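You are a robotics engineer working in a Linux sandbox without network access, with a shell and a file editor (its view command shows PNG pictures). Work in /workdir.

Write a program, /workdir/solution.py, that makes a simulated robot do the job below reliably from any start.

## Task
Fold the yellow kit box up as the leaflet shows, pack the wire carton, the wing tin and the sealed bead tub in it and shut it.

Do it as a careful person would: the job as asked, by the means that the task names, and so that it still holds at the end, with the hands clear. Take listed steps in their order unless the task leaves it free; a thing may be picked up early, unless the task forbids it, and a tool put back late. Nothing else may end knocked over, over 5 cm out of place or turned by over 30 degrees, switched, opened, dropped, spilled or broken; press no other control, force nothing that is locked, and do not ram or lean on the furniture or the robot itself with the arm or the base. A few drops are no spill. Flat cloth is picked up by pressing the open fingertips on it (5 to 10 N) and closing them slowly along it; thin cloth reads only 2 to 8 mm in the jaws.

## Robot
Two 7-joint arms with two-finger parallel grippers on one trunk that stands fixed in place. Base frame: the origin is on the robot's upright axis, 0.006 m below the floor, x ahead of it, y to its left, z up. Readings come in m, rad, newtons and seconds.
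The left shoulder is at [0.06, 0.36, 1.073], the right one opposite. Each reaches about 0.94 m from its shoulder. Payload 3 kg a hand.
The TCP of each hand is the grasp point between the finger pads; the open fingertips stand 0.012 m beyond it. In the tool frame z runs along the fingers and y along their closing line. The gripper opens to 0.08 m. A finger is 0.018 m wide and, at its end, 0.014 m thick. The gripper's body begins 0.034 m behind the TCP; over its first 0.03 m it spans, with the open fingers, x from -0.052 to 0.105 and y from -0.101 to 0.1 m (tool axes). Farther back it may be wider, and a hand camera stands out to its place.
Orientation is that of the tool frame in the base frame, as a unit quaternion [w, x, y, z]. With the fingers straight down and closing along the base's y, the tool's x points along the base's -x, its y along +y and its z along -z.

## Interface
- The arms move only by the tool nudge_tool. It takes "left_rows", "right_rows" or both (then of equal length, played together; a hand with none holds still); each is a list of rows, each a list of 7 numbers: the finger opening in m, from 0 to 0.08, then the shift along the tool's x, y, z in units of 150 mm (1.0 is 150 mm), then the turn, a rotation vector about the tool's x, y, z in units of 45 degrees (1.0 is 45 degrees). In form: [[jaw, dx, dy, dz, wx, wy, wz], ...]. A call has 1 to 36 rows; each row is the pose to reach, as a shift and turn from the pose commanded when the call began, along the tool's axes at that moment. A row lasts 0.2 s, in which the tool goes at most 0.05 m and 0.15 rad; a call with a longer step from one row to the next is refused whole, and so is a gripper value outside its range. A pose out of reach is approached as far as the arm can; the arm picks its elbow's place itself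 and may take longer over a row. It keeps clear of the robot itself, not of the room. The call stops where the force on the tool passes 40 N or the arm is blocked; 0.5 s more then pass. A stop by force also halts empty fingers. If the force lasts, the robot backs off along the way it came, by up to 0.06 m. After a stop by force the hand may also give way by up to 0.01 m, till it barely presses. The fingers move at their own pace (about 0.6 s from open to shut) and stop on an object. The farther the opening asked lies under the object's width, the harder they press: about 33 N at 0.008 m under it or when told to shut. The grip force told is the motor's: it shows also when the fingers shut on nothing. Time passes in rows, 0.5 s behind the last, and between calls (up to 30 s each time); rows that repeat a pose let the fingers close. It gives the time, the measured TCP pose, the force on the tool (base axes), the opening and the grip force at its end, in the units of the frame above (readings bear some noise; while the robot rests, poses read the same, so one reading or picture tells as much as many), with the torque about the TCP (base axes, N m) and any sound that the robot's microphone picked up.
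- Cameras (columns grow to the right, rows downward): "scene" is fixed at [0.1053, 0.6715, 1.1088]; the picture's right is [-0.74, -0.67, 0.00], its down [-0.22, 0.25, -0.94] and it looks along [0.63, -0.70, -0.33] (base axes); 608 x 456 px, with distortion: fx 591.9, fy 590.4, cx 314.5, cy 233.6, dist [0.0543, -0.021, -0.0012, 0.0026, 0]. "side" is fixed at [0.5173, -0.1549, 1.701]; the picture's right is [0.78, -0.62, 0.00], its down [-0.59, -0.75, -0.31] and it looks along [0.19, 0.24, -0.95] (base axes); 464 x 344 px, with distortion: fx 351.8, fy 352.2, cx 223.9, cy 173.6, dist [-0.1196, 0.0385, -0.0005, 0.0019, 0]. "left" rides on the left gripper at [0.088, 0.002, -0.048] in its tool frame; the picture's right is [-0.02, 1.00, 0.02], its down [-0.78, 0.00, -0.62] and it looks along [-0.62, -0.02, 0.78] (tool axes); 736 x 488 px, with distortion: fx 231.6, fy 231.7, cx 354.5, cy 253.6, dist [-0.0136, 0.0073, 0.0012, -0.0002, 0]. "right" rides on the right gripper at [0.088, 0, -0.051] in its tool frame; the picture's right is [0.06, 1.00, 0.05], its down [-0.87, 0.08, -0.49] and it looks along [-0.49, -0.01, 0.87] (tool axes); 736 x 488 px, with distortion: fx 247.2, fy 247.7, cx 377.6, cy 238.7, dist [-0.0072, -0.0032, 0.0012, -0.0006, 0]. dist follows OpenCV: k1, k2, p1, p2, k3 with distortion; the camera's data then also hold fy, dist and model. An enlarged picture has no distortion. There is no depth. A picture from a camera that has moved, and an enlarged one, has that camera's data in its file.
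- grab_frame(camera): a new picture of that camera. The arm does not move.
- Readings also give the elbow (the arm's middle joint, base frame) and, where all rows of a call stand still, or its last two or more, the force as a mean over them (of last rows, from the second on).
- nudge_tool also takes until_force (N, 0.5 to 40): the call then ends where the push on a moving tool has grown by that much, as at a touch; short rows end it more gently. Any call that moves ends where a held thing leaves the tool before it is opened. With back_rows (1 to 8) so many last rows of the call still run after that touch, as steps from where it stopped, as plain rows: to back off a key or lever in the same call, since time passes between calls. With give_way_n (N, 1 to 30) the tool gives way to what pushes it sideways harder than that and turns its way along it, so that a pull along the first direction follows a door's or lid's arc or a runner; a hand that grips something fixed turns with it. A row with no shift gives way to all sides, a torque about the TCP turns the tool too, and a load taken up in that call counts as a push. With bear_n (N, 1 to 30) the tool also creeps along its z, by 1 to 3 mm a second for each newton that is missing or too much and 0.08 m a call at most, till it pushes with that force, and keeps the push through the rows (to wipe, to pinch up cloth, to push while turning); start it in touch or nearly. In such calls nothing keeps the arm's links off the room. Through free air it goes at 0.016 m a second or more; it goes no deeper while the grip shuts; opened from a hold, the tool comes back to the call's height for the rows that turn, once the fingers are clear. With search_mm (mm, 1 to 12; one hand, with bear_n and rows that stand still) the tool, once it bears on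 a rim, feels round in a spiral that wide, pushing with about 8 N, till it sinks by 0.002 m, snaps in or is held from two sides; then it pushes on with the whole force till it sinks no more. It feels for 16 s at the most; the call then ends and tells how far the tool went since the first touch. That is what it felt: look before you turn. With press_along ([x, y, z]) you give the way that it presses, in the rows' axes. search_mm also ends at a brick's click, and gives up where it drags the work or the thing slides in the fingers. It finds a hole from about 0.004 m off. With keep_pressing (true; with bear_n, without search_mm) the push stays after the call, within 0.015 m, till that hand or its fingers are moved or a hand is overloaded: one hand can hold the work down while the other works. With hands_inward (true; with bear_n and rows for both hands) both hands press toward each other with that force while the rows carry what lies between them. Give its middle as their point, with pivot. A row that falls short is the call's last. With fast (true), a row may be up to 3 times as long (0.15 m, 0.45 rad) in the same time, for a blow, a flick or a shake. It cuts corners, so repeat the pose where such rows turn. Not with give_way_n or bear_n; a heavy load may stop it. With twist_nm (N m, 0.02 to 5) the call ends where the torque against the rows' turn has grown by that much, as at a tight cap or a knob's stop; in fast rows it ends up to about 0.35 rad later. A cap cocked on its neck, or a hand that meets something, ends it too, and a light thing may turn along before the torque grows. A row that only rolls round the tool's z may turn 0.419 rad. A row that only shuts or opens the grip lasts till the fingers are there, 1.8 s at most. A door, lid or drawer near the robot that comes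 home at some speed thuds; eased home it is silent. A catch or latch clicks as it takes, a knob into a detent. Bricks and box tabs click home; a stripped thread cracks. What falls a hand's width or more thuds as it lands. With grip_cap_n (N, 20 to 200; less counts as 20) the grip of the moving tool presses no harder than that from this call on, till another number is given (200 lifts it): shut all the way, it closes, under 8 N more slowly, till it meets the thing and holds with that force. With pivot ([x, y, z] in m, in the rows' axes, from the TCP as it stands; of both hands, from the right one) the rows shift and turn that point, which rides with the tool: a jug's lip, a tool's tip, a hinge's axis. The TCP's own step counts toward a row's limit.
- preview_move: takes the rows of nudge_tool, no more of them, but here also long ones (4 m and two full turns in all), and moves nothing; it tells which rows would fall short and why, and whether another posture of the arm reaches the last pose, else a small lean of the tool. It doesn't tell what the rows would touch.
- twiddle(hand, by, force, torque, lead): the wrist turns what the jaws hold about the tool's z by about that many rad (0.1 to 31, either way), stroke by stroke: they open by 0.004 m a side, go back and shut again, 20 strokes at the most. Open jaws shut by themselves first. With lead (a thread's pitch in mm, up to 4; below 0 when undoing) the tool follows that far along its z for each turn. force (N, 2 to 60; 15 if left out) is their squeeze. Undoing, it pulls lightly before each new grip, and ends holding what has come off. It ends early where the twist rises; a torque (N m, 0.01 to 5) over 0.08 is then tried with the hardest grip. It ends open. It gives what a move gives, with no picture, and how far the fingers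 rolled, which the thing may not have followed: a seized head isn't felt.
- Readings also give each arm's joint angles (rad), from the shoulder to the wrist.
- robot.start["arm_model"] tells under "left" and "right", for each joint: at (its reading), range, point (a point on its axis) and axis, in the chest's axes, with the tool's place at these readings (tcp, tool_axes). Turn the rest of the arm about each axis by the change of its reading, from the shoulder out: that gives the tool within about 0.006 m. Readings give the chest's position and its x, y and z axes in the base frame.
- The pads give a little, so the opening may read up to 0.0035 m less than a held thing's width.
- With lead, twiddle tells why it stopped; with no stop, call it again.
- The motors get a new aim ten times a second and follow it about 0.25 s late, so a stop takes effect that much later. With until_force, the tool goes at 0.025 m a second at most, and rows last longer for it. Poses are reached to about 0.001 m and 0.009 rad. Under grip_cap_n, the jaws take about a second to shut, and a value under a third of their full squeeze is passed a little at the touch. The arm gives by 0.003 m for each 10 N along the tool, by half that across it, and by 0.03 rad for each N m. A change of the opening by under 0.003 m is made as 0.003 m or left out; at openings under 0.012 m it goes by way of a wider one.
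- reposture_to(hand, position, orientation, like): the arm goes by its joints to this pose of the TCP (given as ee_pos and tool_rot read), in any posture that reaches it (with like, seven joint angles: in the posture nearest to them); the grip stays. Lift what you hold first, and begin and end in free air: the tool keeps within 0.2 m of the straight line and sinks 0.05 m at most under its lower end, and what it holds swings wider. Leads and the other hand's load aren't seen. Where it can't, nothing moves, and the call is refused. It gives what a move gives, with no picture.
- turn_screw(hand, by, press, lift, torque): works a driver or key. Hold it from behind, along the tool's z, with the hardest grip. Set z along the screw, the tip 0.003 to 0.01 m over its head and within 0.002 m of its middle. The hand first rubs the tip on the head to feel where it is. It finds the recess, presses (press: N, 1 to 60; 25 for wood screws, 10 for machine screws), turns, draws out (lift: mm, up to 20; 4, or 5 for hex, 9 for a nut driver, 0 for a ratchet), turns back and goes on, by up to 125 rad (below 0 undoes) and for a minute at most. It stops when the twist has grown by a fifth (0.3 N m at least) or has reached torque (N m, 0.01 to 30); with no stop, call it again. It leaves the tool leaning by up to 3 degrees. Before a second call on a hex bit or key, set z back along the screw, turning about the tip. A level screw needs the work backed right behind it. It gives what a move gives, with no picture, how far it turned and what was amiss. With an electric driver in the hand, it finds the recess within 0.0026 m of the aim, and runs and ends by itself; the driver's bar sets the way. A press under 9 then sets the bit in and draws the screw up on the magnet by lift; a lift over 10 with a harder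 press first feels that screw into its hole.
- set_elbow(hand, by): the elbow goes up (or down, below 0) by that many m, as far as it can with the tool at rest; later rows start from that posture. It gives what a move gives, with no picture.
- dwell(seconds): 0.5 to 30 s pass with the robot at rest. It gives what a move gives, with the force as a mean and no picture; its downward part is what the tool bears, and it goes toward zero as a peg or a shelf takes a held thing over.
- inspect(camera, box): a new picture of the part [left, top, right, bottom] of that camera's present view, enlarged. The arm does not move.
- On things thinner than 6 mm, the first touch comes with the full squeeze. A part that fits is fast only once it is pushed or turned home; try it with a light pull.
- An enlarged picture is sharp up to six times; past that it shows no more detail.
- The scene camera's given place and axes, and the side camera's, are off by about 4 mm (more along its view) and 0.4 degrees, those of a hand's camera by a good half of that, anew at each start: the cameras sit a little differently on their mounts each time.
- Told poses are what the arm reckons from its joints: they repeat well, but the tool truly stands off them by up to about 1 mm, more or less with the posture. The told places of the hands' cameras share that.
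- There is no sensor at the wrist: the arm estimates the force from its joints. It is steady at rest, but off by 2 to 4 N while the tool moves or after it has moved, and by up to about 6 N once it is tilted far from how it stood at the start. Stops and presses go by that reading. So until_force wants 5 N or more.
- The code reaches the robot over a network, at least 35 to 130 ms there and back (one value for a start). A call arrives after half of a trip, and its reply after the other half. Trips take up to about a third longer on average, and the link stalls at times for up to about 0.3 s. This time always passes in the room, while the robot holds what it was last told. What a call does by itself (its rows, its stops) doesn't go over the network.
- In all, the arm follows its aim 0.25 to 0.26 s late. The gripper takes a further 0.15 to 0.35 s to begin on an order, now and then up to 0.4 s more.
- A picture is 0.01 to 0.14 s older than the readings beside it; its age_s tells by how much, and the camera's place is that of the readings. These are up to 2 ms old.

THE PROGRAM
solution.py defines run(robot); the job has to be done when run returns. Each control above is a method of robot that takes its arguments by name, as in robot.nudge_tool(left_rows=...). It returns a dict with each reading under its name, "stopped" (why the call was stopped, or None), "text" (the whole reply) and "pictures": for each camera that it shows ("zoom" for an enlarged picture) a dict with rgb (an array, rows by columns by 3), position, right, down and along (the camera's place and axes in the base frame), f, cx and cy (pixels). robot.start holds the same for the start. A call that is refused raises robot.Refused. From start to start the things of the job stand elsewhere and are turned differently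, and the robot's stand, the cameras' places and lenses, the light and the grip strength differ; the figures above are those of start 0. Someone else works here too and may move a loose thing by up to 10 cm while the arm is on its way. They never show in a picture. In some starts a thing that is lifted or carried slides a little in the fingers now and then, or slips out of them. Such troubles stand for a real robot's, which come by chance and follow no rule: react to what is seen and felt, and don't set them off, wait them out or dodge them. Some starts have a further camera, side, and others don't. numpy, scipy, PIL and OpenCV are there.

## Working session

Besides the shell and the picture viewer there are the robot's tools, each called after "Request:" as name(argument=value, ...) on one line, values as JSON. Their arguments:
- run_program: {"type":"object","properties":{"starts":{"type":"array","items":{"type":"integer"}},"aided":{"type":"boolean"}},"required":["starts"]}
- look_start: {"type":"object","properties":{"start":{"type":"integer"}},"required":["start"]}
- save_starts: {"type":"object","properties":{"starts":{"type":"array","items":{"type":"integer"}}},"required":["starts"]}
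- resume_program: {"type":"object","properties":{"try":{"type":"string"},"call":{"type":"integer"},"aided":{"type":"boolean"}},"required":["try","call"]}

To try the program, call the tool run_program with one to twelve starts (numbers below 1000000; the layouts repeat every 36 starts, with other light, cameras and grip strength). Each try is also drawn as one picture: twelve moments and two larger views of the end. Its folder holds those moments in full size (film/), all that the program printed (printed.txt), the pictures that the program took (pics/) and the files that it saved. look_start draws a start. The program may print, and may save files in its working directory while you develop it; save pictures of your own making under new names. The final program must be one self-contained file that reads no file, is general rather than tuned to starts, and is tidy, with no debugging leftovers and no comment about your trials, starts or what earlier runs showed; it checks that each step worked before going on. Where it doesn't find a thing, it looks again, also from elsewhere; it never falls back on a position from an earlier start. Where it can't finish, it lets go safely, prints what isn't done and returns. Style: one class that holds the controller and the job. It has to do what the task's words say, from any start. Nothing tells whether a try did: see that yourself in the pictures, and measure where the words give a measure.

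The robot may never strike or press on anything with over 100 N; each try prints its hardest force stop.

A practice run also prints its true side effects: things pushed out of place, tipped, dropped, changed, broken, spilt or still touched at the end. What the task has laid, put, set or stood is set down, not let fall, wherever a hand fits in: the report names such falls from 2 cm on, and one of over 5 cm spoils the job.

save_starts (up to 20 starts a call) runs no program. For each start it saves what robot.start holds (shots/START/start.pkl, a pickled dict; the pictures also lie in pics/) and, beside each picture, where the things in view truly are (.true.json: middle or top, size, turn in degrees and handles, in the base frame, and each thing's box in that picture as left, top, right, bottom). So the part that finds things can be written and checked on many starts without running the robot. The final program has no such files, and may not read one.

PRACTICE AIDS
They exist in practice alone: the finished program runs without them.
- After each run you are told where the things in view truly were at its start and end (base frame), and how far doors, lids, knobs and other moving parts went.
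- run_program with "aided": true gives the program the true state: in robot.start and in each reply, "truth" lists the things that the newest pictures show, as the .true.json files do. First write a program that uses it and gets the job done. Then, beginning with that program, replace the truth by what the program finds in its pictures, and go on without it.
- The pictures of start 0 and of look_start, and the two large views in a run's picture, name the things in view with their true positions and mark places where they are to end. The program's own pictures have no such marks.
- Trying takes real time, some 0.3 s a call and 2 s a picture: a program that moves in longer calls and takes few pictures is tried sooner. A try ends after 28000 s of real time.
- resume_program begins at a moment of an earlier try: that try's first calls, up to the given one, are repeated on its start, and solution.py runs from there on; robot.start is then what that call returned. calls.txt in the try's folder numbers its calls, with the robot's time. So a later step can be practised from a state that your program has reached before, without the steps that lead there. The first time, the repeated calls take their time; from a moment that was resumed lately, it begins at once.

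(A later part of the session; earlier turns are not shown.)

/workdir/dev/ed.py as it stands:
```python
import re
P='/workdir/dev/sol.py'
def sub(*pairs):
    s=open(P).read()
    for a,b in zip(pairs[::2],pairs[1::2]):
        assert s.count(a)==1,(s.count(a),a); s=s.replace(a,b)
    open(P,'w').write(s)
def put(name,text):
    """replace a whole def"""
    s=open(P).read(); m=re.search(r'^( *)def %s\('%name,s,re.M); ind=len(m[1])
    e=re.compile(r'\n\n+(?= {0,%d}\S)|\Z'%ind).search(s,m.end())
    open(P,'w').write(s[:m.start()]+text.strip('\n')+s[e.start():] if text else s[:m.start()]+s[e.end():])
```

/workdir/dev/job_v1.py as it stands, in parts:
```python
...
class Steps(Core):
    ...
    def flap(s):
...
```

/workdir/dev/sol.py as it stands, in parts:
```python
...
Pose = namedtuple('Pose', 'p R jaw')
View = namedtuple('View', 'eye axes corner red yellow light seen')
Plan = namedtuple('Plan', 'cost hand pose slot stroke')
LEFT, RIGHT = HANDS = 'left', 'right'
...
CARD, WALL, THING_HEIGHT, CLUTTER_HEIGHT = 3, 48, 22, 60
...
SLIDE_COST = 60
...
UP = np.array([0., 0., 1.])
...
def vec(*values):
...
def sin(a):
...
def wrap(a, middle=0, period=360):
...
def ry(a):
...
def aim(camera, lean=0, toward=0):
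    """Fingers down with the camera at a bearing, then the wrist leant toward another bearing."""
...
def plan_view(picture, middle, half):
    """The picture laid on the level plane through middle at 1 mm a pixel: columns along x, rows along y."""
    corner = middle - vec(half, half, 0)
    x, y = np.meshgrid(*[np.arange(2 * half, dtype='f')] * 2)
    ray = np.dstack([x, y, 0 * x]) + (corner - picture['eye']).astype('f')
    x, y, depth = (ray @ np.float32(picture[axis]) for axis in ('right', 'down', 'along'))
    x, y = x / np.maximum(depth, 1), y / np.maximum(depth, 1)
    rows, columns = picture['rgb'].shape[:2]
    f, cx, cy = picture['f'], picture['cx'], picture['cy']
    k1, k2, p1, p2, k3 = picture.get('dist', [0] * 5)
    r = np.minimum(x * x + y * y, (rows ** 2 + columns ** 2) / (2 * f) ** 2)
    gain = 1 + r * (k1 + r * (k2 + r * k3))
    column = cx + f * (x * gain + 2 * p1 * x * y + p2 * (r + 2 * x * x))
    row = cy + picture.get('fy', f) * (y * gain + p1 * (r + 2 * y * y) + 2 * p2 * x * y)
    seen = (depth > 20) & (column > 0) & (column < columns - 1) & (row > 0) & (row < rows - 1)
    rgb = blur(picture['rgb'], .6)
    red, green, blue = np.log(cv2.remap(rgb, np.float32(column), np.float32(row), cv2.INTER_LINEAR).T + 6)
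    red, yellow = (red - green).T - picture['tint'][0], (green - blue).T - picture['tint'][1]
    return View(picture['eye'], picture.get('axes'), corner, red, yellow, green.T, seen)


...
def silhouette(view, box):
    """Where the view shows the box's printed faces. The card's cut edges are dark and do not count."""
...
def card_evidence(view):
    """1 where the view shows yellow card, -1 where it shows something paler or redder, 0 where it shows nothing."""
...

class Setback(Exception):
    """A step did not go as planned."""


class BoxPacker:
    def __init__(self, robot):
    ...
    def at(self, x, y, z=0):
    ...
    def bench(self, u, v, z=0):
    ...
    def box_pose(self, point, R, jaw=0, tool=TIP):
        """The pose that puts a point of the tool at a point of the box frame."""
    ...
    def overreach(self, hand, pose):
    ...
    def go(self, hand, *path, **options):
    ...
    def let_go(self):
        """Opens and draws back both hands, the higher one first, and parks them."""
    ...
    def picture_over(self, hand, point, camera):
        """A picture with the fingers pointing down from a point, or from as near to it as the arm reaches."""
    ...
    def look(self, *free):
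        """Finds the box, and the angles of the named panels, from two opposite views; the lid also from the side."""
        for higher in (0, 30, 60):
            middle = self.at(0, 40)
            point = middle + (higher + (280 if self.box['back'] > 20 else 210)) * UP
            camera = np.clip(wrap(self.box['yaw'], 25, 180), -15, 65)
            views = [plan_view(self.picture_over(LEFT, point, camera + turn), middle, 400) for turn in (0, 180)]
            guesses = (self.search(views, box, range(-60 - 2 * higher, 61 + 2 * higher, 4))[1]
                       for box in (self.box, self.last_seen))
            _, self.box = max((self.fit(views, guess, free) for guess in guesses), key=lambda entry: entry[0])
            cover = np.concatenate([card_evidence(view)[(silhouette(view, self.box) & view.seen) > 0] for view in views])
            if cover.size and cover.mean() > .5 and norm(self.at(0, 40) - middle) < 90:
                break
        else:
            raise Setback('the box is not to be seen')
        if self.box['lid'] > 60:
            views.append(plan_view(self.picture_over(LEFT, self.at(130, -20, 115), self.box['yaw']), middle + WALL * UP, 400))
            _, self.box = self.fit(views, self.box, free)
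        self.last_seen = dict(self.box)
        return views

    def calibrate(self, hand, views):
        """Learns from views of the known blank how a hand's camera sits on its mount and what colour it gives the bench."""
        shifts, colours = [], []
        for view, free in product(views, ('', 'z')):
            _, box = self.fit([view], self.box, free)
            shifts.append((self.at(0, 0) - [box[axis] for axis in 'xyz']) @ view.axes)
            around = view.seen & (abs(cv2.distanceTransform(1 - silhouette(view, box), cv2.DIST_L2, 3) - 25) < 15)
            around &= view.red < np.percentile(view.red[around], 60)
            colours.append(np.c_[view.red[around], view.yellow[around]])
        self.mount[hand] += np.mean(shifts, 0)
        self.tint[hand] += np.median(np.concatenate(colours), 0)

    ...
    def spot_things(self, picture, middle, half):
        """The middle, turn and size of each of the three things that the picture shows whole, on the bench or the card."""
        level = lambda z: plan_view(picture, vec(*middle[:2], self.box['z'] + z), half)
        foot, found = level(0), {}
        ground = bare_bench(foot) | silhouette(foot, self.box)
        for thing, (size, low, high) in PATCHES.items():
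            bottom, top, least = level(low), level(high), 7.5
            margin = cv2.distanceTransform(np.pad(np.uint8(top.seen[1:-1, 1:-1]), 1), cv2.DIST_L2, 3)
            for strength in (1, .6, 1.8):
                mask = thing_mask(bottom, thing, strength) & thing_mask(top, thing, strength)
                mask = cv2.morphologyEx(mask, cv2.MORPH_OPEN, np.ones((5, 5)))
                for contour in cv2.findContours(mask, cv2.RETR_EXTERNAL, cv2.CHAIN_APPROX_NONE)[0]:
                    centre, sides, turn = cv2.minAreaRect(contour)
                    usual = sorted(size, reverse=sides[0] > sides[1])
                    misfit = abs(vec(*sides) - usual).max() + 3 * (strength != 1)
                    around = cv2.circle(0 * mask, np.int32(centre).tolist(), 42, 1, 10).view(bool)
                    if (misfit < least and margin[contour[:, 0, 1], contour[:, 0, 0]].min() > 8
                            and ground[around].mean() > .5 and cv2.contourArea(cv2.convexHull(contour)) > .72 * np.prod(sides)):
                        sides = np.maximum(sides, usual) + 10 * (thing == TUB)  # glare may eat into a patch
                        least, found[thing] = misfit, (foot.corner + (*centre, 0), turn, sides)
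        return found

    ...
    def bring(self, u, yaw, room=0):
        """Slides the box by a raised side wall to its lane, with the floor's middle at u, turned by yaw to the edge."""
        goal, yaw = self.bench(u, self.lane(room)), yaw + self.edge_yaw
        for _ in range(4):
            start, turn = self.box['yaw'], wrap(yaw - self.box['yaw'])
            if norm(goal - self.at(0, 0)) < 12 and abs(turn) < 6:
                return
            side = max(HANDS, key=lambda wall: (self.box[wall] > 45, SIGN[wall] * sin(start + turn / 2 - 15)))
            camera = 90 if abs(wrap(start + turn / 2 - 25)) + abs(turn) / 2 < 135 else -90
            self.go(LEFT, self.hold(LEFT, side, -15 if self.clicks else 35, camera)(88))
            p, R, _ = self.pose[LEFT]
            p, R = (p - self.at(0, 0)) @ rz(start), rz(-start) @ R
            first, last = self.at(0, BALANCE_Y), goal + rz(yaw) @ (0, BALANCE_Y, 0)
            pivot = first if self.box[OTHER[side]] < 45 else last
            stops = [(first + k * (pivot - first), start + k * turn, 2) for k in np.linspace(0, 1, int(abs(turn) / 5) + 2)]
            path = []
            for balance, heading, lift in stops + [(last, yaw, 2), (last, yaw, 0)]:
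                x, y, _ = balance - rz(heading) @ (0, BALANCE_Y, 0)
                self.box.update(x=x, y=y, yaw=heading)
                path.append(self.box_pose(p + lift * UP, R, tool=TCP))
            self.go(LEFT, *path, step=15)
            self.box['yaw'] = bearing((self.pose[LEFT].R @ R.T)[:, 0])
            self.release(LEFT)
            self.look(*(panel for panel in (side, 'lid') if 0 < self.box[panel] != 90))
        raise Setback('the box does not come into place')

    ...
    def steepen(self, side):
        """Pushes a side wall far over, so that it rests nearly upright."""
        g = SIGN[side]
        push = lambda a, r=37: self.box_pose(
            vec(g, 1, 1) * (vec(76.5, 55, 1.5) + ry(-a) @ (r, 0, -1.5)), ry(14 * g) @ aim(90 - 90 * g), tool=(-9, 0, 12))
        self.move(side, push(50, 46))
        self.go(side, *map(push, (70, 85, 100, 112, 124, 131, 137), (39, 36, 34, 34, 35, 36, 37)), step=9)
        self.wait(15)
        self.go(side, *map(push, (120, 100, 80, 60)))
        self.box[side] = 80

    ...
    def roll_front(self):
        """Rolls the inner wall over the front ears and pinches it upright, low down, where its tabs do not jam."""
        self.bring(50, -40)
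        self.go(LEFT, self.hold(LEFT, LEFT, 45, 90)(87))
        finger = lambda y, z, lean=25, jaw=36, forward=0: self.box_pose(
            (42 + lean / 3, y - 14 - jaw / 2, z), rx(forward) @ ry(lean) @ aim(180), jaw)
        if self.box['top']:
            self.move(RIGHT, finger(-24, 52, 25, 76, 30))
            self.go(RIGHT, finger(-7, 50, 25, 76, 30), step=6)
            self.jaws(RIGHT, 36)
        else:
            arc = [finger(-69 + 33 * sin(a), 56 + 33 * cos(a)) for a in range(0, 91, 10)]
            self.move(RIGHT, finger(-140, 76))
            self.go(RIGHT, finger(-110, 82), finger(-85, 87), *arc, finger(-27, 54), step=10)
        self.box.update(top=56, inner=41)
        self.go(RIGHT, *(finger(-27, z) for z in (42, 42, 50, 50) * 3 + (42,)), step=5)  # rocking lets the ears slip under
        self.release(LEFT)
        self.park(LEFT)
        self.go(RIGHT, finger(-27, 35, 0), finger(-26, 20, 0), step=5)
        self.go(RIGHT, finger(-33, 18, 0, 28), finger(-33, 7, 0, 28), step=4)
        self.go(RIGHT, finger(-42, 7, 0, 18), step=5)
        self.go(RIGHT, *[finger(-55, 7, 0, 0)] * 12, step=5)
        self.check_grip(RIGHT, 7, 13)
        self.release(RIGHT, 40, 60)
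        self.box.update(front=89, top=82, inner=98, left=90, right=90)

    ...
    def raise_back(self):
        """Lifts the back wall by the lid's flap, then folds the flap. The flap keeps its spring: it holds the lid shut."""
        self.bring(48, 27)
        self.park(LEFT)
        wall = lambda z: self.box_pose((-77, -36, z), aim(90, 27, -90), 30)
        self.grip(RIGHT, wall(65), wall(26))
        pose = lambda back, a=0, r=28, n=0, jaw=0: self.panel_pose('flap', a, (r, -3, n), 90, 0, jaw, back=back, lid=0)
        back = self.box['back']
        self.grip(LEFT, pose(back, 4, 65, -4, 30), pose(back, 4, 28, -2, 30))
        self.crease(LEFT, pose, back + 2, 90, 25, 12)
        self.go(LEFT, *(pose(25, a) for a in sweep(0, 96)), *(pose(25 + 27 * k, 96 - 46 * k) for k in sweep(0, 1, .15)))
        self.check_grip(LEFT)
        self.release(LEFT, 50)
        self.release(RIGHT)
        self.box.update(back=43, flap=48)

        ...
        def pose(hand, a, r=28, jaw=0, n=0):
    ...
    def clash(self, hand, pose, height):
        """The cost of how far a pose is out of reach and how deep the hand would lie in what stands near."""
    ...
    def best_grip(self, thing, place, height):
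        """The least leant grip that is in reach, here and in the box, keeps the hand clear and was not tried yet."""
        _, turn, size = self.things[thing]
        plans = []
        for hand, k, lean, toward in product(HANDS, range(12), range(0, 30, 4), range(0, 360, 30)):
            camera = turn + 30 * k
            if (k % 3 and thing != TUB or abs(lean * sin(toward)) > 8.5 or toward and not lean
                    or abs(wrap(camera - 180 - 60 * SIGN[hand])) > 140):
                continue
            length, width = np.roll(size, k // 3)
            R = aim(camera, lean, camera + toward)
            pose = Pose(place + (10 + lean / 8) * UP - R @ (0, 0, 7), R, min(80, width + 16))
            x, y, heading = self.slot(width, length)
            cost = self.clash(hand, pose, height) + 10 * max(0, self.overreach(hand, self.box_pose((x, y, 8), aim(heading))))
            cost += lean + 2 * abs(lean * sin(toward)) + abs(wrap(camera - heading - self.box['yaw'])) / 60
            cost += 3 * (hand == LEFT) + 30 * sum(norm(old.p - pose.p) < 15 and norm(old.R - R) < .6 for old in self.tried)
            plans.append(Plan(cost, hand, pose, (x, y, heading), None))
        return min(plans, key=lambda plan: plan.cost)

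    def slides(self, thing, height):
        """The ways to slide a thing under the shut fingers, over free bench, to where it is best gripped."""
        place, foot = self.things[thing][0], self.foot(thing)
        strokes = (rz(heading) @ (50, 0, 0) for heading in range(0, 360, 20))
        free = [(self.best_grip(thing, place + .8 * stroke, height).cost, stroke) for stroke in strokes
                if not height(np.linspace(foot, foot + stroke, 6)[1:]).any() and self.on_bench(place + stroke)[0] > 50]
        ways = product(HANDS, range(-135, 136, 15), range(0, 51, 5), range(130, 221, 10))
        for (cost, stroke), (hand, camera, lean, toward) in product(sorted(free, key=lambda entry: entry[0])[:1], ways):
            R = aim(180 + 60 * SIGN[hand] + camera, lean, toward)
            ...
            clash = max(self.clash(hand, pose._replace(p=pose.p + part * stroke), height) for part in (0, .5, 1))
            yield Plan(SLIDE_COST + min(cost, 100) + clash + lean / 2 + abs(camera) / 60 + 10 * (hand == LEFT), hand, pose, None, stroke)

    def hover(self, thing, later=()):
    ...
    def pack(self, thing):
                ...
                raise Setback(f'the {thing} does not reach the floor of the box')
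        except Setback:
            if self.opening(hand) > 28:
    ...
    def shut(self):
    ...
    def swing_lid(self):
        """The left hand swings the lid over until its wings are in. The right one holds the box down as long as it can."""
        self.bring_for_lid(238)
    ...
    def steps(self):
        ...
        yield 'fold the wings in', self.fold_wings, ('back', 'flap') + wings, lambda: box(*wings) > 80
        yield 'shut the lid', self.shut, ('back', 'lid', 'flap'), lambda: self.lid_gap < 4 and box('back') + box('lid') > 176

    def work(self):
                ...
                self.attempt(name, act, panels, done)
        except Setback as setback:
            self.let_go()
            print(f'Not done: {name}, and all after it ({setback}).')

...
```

```bash
cd /workdir/dev && cat > e86.py <<'EOF'
from ed import *
sub(
"""            cover = np.concatenate([card_evidence(view)[(silhouette(view, self.box) & view.seen) > 0] for view in views])
""",
"""            cover = np.concatenate([card_evidence(view)[(silhouette(view, self.box) & view.seen) > 0]
                                    for view in views])
""",
"""            views.append(plan_view(self.picture_over(LEFT, self.at(130, -20, 115), self.box['yaw']), middle + WALL * UP, 400))
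""",
"""            from_side = self.picture_over(LEFT, self.at(130, -20, 115), self.box['yaw'])
            views.append(plan_view(from_side, middle + WALL * UP, 400))
""",
'''"""Learns from views of the known blank how a hand's camera sits on its mount and what colour it gives the bench."""''',
'''"""Learns from views of the known blank how a hand's camera sits and what colour it gives the bench."""''',
'''"""The middle, turn and size of each of the three things that the picture shows whole, on the bench or the card."""''',
'''"""The middle, turn and size of each thing that the picture shows whole, on the bench or on the card."""''',
"""                    if (misfit < least and margin[contour[:, 0, 1], contour[:, 0, 0]].min() > 8
                            and ground[around].mean() > .5 and cv2.contourArea(cv2.convexHull(contour)) > .72 * np.prod(sides)):
""",
"""                    whole = margin[contour[:, 0, 1], contour[:, 0, 0]].min() > 8
                    solid = cv2.contourArea(cv2.convexHull(contour)) > .72 * np.prod(sides)
                    if misfit < least and whole and solid and ground[around].mean() > .5:
""",
"""            stops = [(first + k * (pivot - first), start + k * turn, 2) for k in np.linspace(0, 1, int(abs(turn) / 5) + 2)]
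""",
"""            stops = [(first + k * (pivot - first), start + k * turn, 2)
                     for k in np.linspace(0, 1, int(abs(turn) / 5) + 2)]
""",
"""        push = lambda a, r=37: self.box_pose(
            vec(g, 1, 1) * (vec(76.5, 55, 1.5) + ry(-a) @ (r, 0, -1.5)), ry(14 * g) @ aim(90 - 90 * g), tool=(-9, 0, 12))
""",
"""        push = lambda a, r=37: self.box_pose(vec(g, 1, 1) * (vec(76.5, 55, 1.5) + ry(-a) @ (r, 0, -1.5)),
                                             ry(14 * g) @ aim(90 - 90 * g), tool=(-9, 0, 12))
""",
"""        self.go(RIGHT, *(finger(-27, z) for z in (42, 42, 50, 50) * 3 + (42,)), step=5)  # rocking lets the ears slip under
""",
"""        rocking = (42, 42, 50, 50) * 3 + (42,)  # lets the ears slip under the inner wall
        self.go(RIGHT, *(finger(-27, z) for z in rocking), step=5)
""",
'''"""Lifts the back wall by the lid's flap, then folds the flap. The flap keeps its spring: it holds the lid shut."""''',
'''"""Lifts the back wall by the lid's flap, then folds the flap lightly: its spring will hold the lid shut."""''',
"""            cost = self.clash(hand, pose, height) + 10 * max(0, self.overreach(hand, self.box_pose((x, y, 8), aim(heading))))
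            cost += lean + 2 * abs(lean * sin(toward)) + abs(wrap(camera - heading - self.box['yaw'])) / 60
            cost += 3 * (hand == LEFT) + 30 * sum(norm(old.p - pose.p) < 15 and norm(old.R - R) < .6 for old in self.tried)
""",
"""            cost = self.clash(hand, pose, height) + 3 * (hand == LEFT)
            cost += 10 * max(0, self.overreach(hand, self.box_pose((x, y, 8), aim(heading))))
            cost += lean + 2 * abs(lean * sin(toward)) + abs(wrap(camera - heading - self.box['yaw'])) / 60
            cost += 30 * sum(norm(old.p - pose.p) < 15 and norm(old.R - R) < .6 for old in self.tried)
""",
"""            yield Plan(SLIDE_COST + min(cost, 100) + clash + lean / 2 + abs(camera) / 60 + 10 * (hand == LEFT), hand, pose, None, stroke)
""",
"""            awkwardness = lean / 2 + abs(camera) / 60 + 10 * (hand == LEFT)
            yield Plan(SLIDE_COST + min(cost, 100) + clash + awkwardness, hand, pose, None, stroke)
""",
'''"""The left hand swings the lid over until its wings are in. The right one holds the box down as long as it can."""''',
'''"""The left hand swings the lid over until its wings are in. The right one holds the box down meanwhile."""''',
"""        yield 'shut the lid', self.shut, ('back', 'lid', 'flap'), lambda: self.lid_gap < 4 and box('back') + box('lid') > 176
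""",
"""        yield ('shut the lid', self.shut, ('back', 'lid', 'flap'),
               lambda: self.lid_gap < 4 and box('back') + box('lid') > 176)
""",
"View = namedtuple('View', 'eye axes corner red yellow light seen')","View = namedtuple('View', 'eye axes corner red yellow seen')",
"corner, red, yellow, green.T, seen)","corner, red, yellow, seen)",
'''class Setback(Exception):
    """A step did not go as planned."""


''','',
"""        except Setback as setback:
            self.let_go()
            print(""","""        except Exception as setback:
            self.let_go()
            print(""",
)
s=open(P).read().replace('Setback','RuntimeError'); open(P,'w').write(s)
EOF
python3 e86.py && sed -i 's/except Setback/except RuntimeError/' probe.py && awk 'length>120{print FILENAME": "FNR": "length}' sol.py; python3 -c "import ast;ast.parse(open('sol.py').read())" && cat probe.py
```

```text
import sys, pickle, base64, traceback, time
NAMES = {'left side': 'left', 'right side': 'right', 'front wall': 'front', 'wall top': 'top', 'inner wall': 'inner',
         'back wall': 'back', 'lid flap': 'flap', 'left lid wing': 'left wing', 'right lid wing': 'right wing'}
SHORT = lambda n: ''.join(w[0] for w in n.split()) if ' ' in n else n[:2]
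KEEP = 'pose', 'mount', 'box', 'edge', 'edge_yaw', 'things', 'packed', 'clicks', 'clutter', 'tint', 'last_seen'
def log(*a, f='log.txt'):
    with open(f, 'a') as o: print(*a, file=o)
class Done(Exception): pass
class Probe(BoxPacker):
    def __init__(s, robot):
        s.n = 0; s.true = {}; s.items = {}; s.shots = []; s.told = {}
        if STATE: robot.start.setdefault('arm_model', STATE['model'])
        super().__init__(robot); s.take(robot.start)
    def take(s, r):
        for t in r.get('truth') or []:
            n = t['name']
            if n == 'yellow kit box': s.true.update(x=1e3*t['centre'][0], y=1e3*t['centre'][1], z=1e3*t['foot_top_z'][0], yaw=t['yaw'], tilt=t['tilt'])
            elif 'now' in t: s.true[NAMES.get(n[15:], n[15:])] = t['now']
            else: s.items[n] = t
    def changes(s):
        out = [f'{SHORT(k)}={v:.0f}' for k, v in s.true.items() if abs(v - s.told.get(k, 0)) > 2.5]
        s.told.update({k: v for k, v in s.true.items() if abs(v - s.told.get(k, 0)) > 2.5}); return ' '.join(out)
    def call(s, c, **k):
        f = sys._getframe(1); chain = []
        while f.f_code.co_name not in ('attempt', 'work', 'run'): chain.append(f'{f.f_code.co_name}:{f.f_lineno}'); f = f.f_back
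        chain = [x for x in chain if not x.startswith(('<', 'go_together', 'logged'))][::-1]
        s.n += 1
        try: r = super().call(c, **k)
        except RuntimeError as e: log(s.n, *chain[:2], e); raise
        s.take(r); hs = [h for h in HANDS if h + '_rows' in k or k.get('hand') == h]
        extra = [l[:130] for l in r['text'].split('\n') if 'heard' in l or 'reach' in l]
        line = f"{s.n} {chain[0]} {chain[1].split(':')[0] if chain[1:] else ''} " + ' '.join(
            f"{h[0]} F{norm(r[h + '_contact_force']):.0f} o{1e3*r[h + '_opening']:.1f}" + f" g{r[h + '_finger_force']:.0f}" * (r[h + '_finger_force'] > 3 and r[h + '_opening'] > .001) + (f" e{norm(s.measured(h)[0] - s.pose[h].p):.0f}" if c == 'nudge_tool' else '') for h in hs)
        line += ' ' + (r['stopped'] or '')[:110] + ' '.join(extra)
        log(line, s.changes(), f='full.txt')
        log(s.n, *[(h, np.round(r[h + '_joint angles'], 2).tolist(), np.round(s.measured(h)[0]).tolist(), r[h + '_contact_force']) for h in hs], f='q.txt')
        if r['stopped'] or extra or any(norm(r[h + '_contact_force']) > 25 for h in hs): log(' !', line)
        return r
    def picture(s, hand):
        p = super().picture(hand); s.shots.append({k: v for k, v in p.items() if k != 'rgb'} | {'png': cv2.imencode('.png', p['rgb'])[1]}); return p
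    def state(s): return {k: [tuple(s.pose[h]) for h in HANDS] if k == 'pose' else v for k, v in vars(s).items() if k in KEEP} | {'model': s.robot.start['arm_model']}
    def record(s, kind, before, args):
        pickle.dump(dict(before=before, args=args, shots=s.shots, true=dict(s.true), items=dict(s.items), after=s.state()), open(f'{kind}_{s.n:03d}.pkl', 'wb'))
    def look(s, *free, **k):
        s.shots = []; before = pickle.loads(pickle.dumps(s.state())); t = time.process_time()
        try: return super().look(*free, **k)
        finally:
            s.record('look', before, (free, k)); T = s.true
            if T:
                log(f" {s.n} look {s.box['x']:.0f},{s.box['y']:.0f},{s.box['yaw']:.0f} err", *[f"{wrap(s.box[a] - T[a]):.1f}" for a in ('x', 'y', 'yaw', 'z')[:4 if 'z' in free or k else 3]],
                    *[f"{SHORT(p)}={s.box[p]:.0f}/{T[p]:.0f}" for p in PANELS if p in T and (p in free or abs(s.box[p] - T[p]) > 12)])
                if USE_TRUTH: s.box.update({a: T[a] for a in ('x', 'y', 'yaw', *free) if a in T and a != 'z'})
            else: log(f" {s.n} look {s.box['x']:.0f},{s.box['y']:.0f},{s.box['yaw']:.0f}", *[f"{SHORT(p)}={s.box[p]:.0f}" for p in free])
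    def spot_things(s, picture, *a):
        found = super().spot_things(picture, *a); s.shots = s.shots[-1:]; s.record('spot', s.state(), a); out = []
        for t, (p, turn, size) in found.items():
            o = s.items.get(t) or s.items.get('sealed ' + t)
            out.append(f"{t[5:]} {np.round(p[:2] - 1e3*vec(*o['centre'][:2]), 1)} {wrap(turn - o['yaw'], 0, 90):.0f} {np.round(np.sort(size) - 1e3*np.sort(o['size'][:2]))}" if o else f'{t[5:]} {p[:2].round()}')
        log(f' {s.n} spot', *out); return found
    def survey(s):
        if STATE:
            vars(s).update({k: STATE[k] for k in KEEP if k in STATE}); s.pose = {h: Pose(*p) for h, p in zip(HANDS, STATE['pose'])}; s.n = STATE['n']; s.packed = list(s.packed); s.last_seen = dict(s.box)
        else:
            super().survey(); log(f' edge {s.edge:.0f} {s.edge_yaw:.1f} mount {s.mount[LEFT].round(1)} lane {s.bench(0, s.lane())[:2].round()}')
    def attempt(s, name, act, *a):
        if STATE and STATE.get('name') not in (None, name): return
        if STATE: STATE['name'] = None
        pickle.dump(s.state() | {'n': s.n, 'name': name}, open(f'state_{s.n}.pkl', 'wb'))
        if STOP and STOP in name: raise Done
        log(f"== {s.n} t={s.reading['time']:.0f} {name}")
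        def logged():
            try: act()
            except RuntimeError as e: log(' SETBACK', s.n, [f'{f.name}:{f.lineno}' for f in traceback.extract_tb(e.__traceback__)[1:] if f.name != '<lambda>'][:2], str(e)[:100]); raise
        super().attempt(name, logged, *a)
def run(robot):
    p = Probe(robot)
    try: p.work()
    except Done: pass
    except Exception: log(traceback.format_exc()[-900:])
    log('END', p.n, f"t={p.reading['time']:.0f}")
    for c in ('scene', 'side'):
        if c in robot.start['pictures'] or STATE: p.take(robot.grab_frame(camera=c))
    p.told = {}; log(' ', p.changes())
```

```bash
cd /workdir/dev && timeout 500 python3 mock.py 3 18 2>&1 | tail -30
```

```text
[3] ears:lsing=-1 ears:rsing=-3 pack:runch=0 swing_lid:runch=-10 [18] ears:lsing=0 ears:rsing=0 pack:runch=-6 
```

```bash
cd /workdir && dev/B && ls runs | sed 's/.*start//' | sort -n | uniq | tr '\n' ' '
```

```text
0 1 2 3 4 5 6 7 8 9 10 11 12 13 14 15 16 17 18 19 37 39 42 44 46 47 48 49 50 51 52 53 54 55 90 144 146 148 149 151 153 181 183 186 188 196 199 217 218 225 227 229 234 
```

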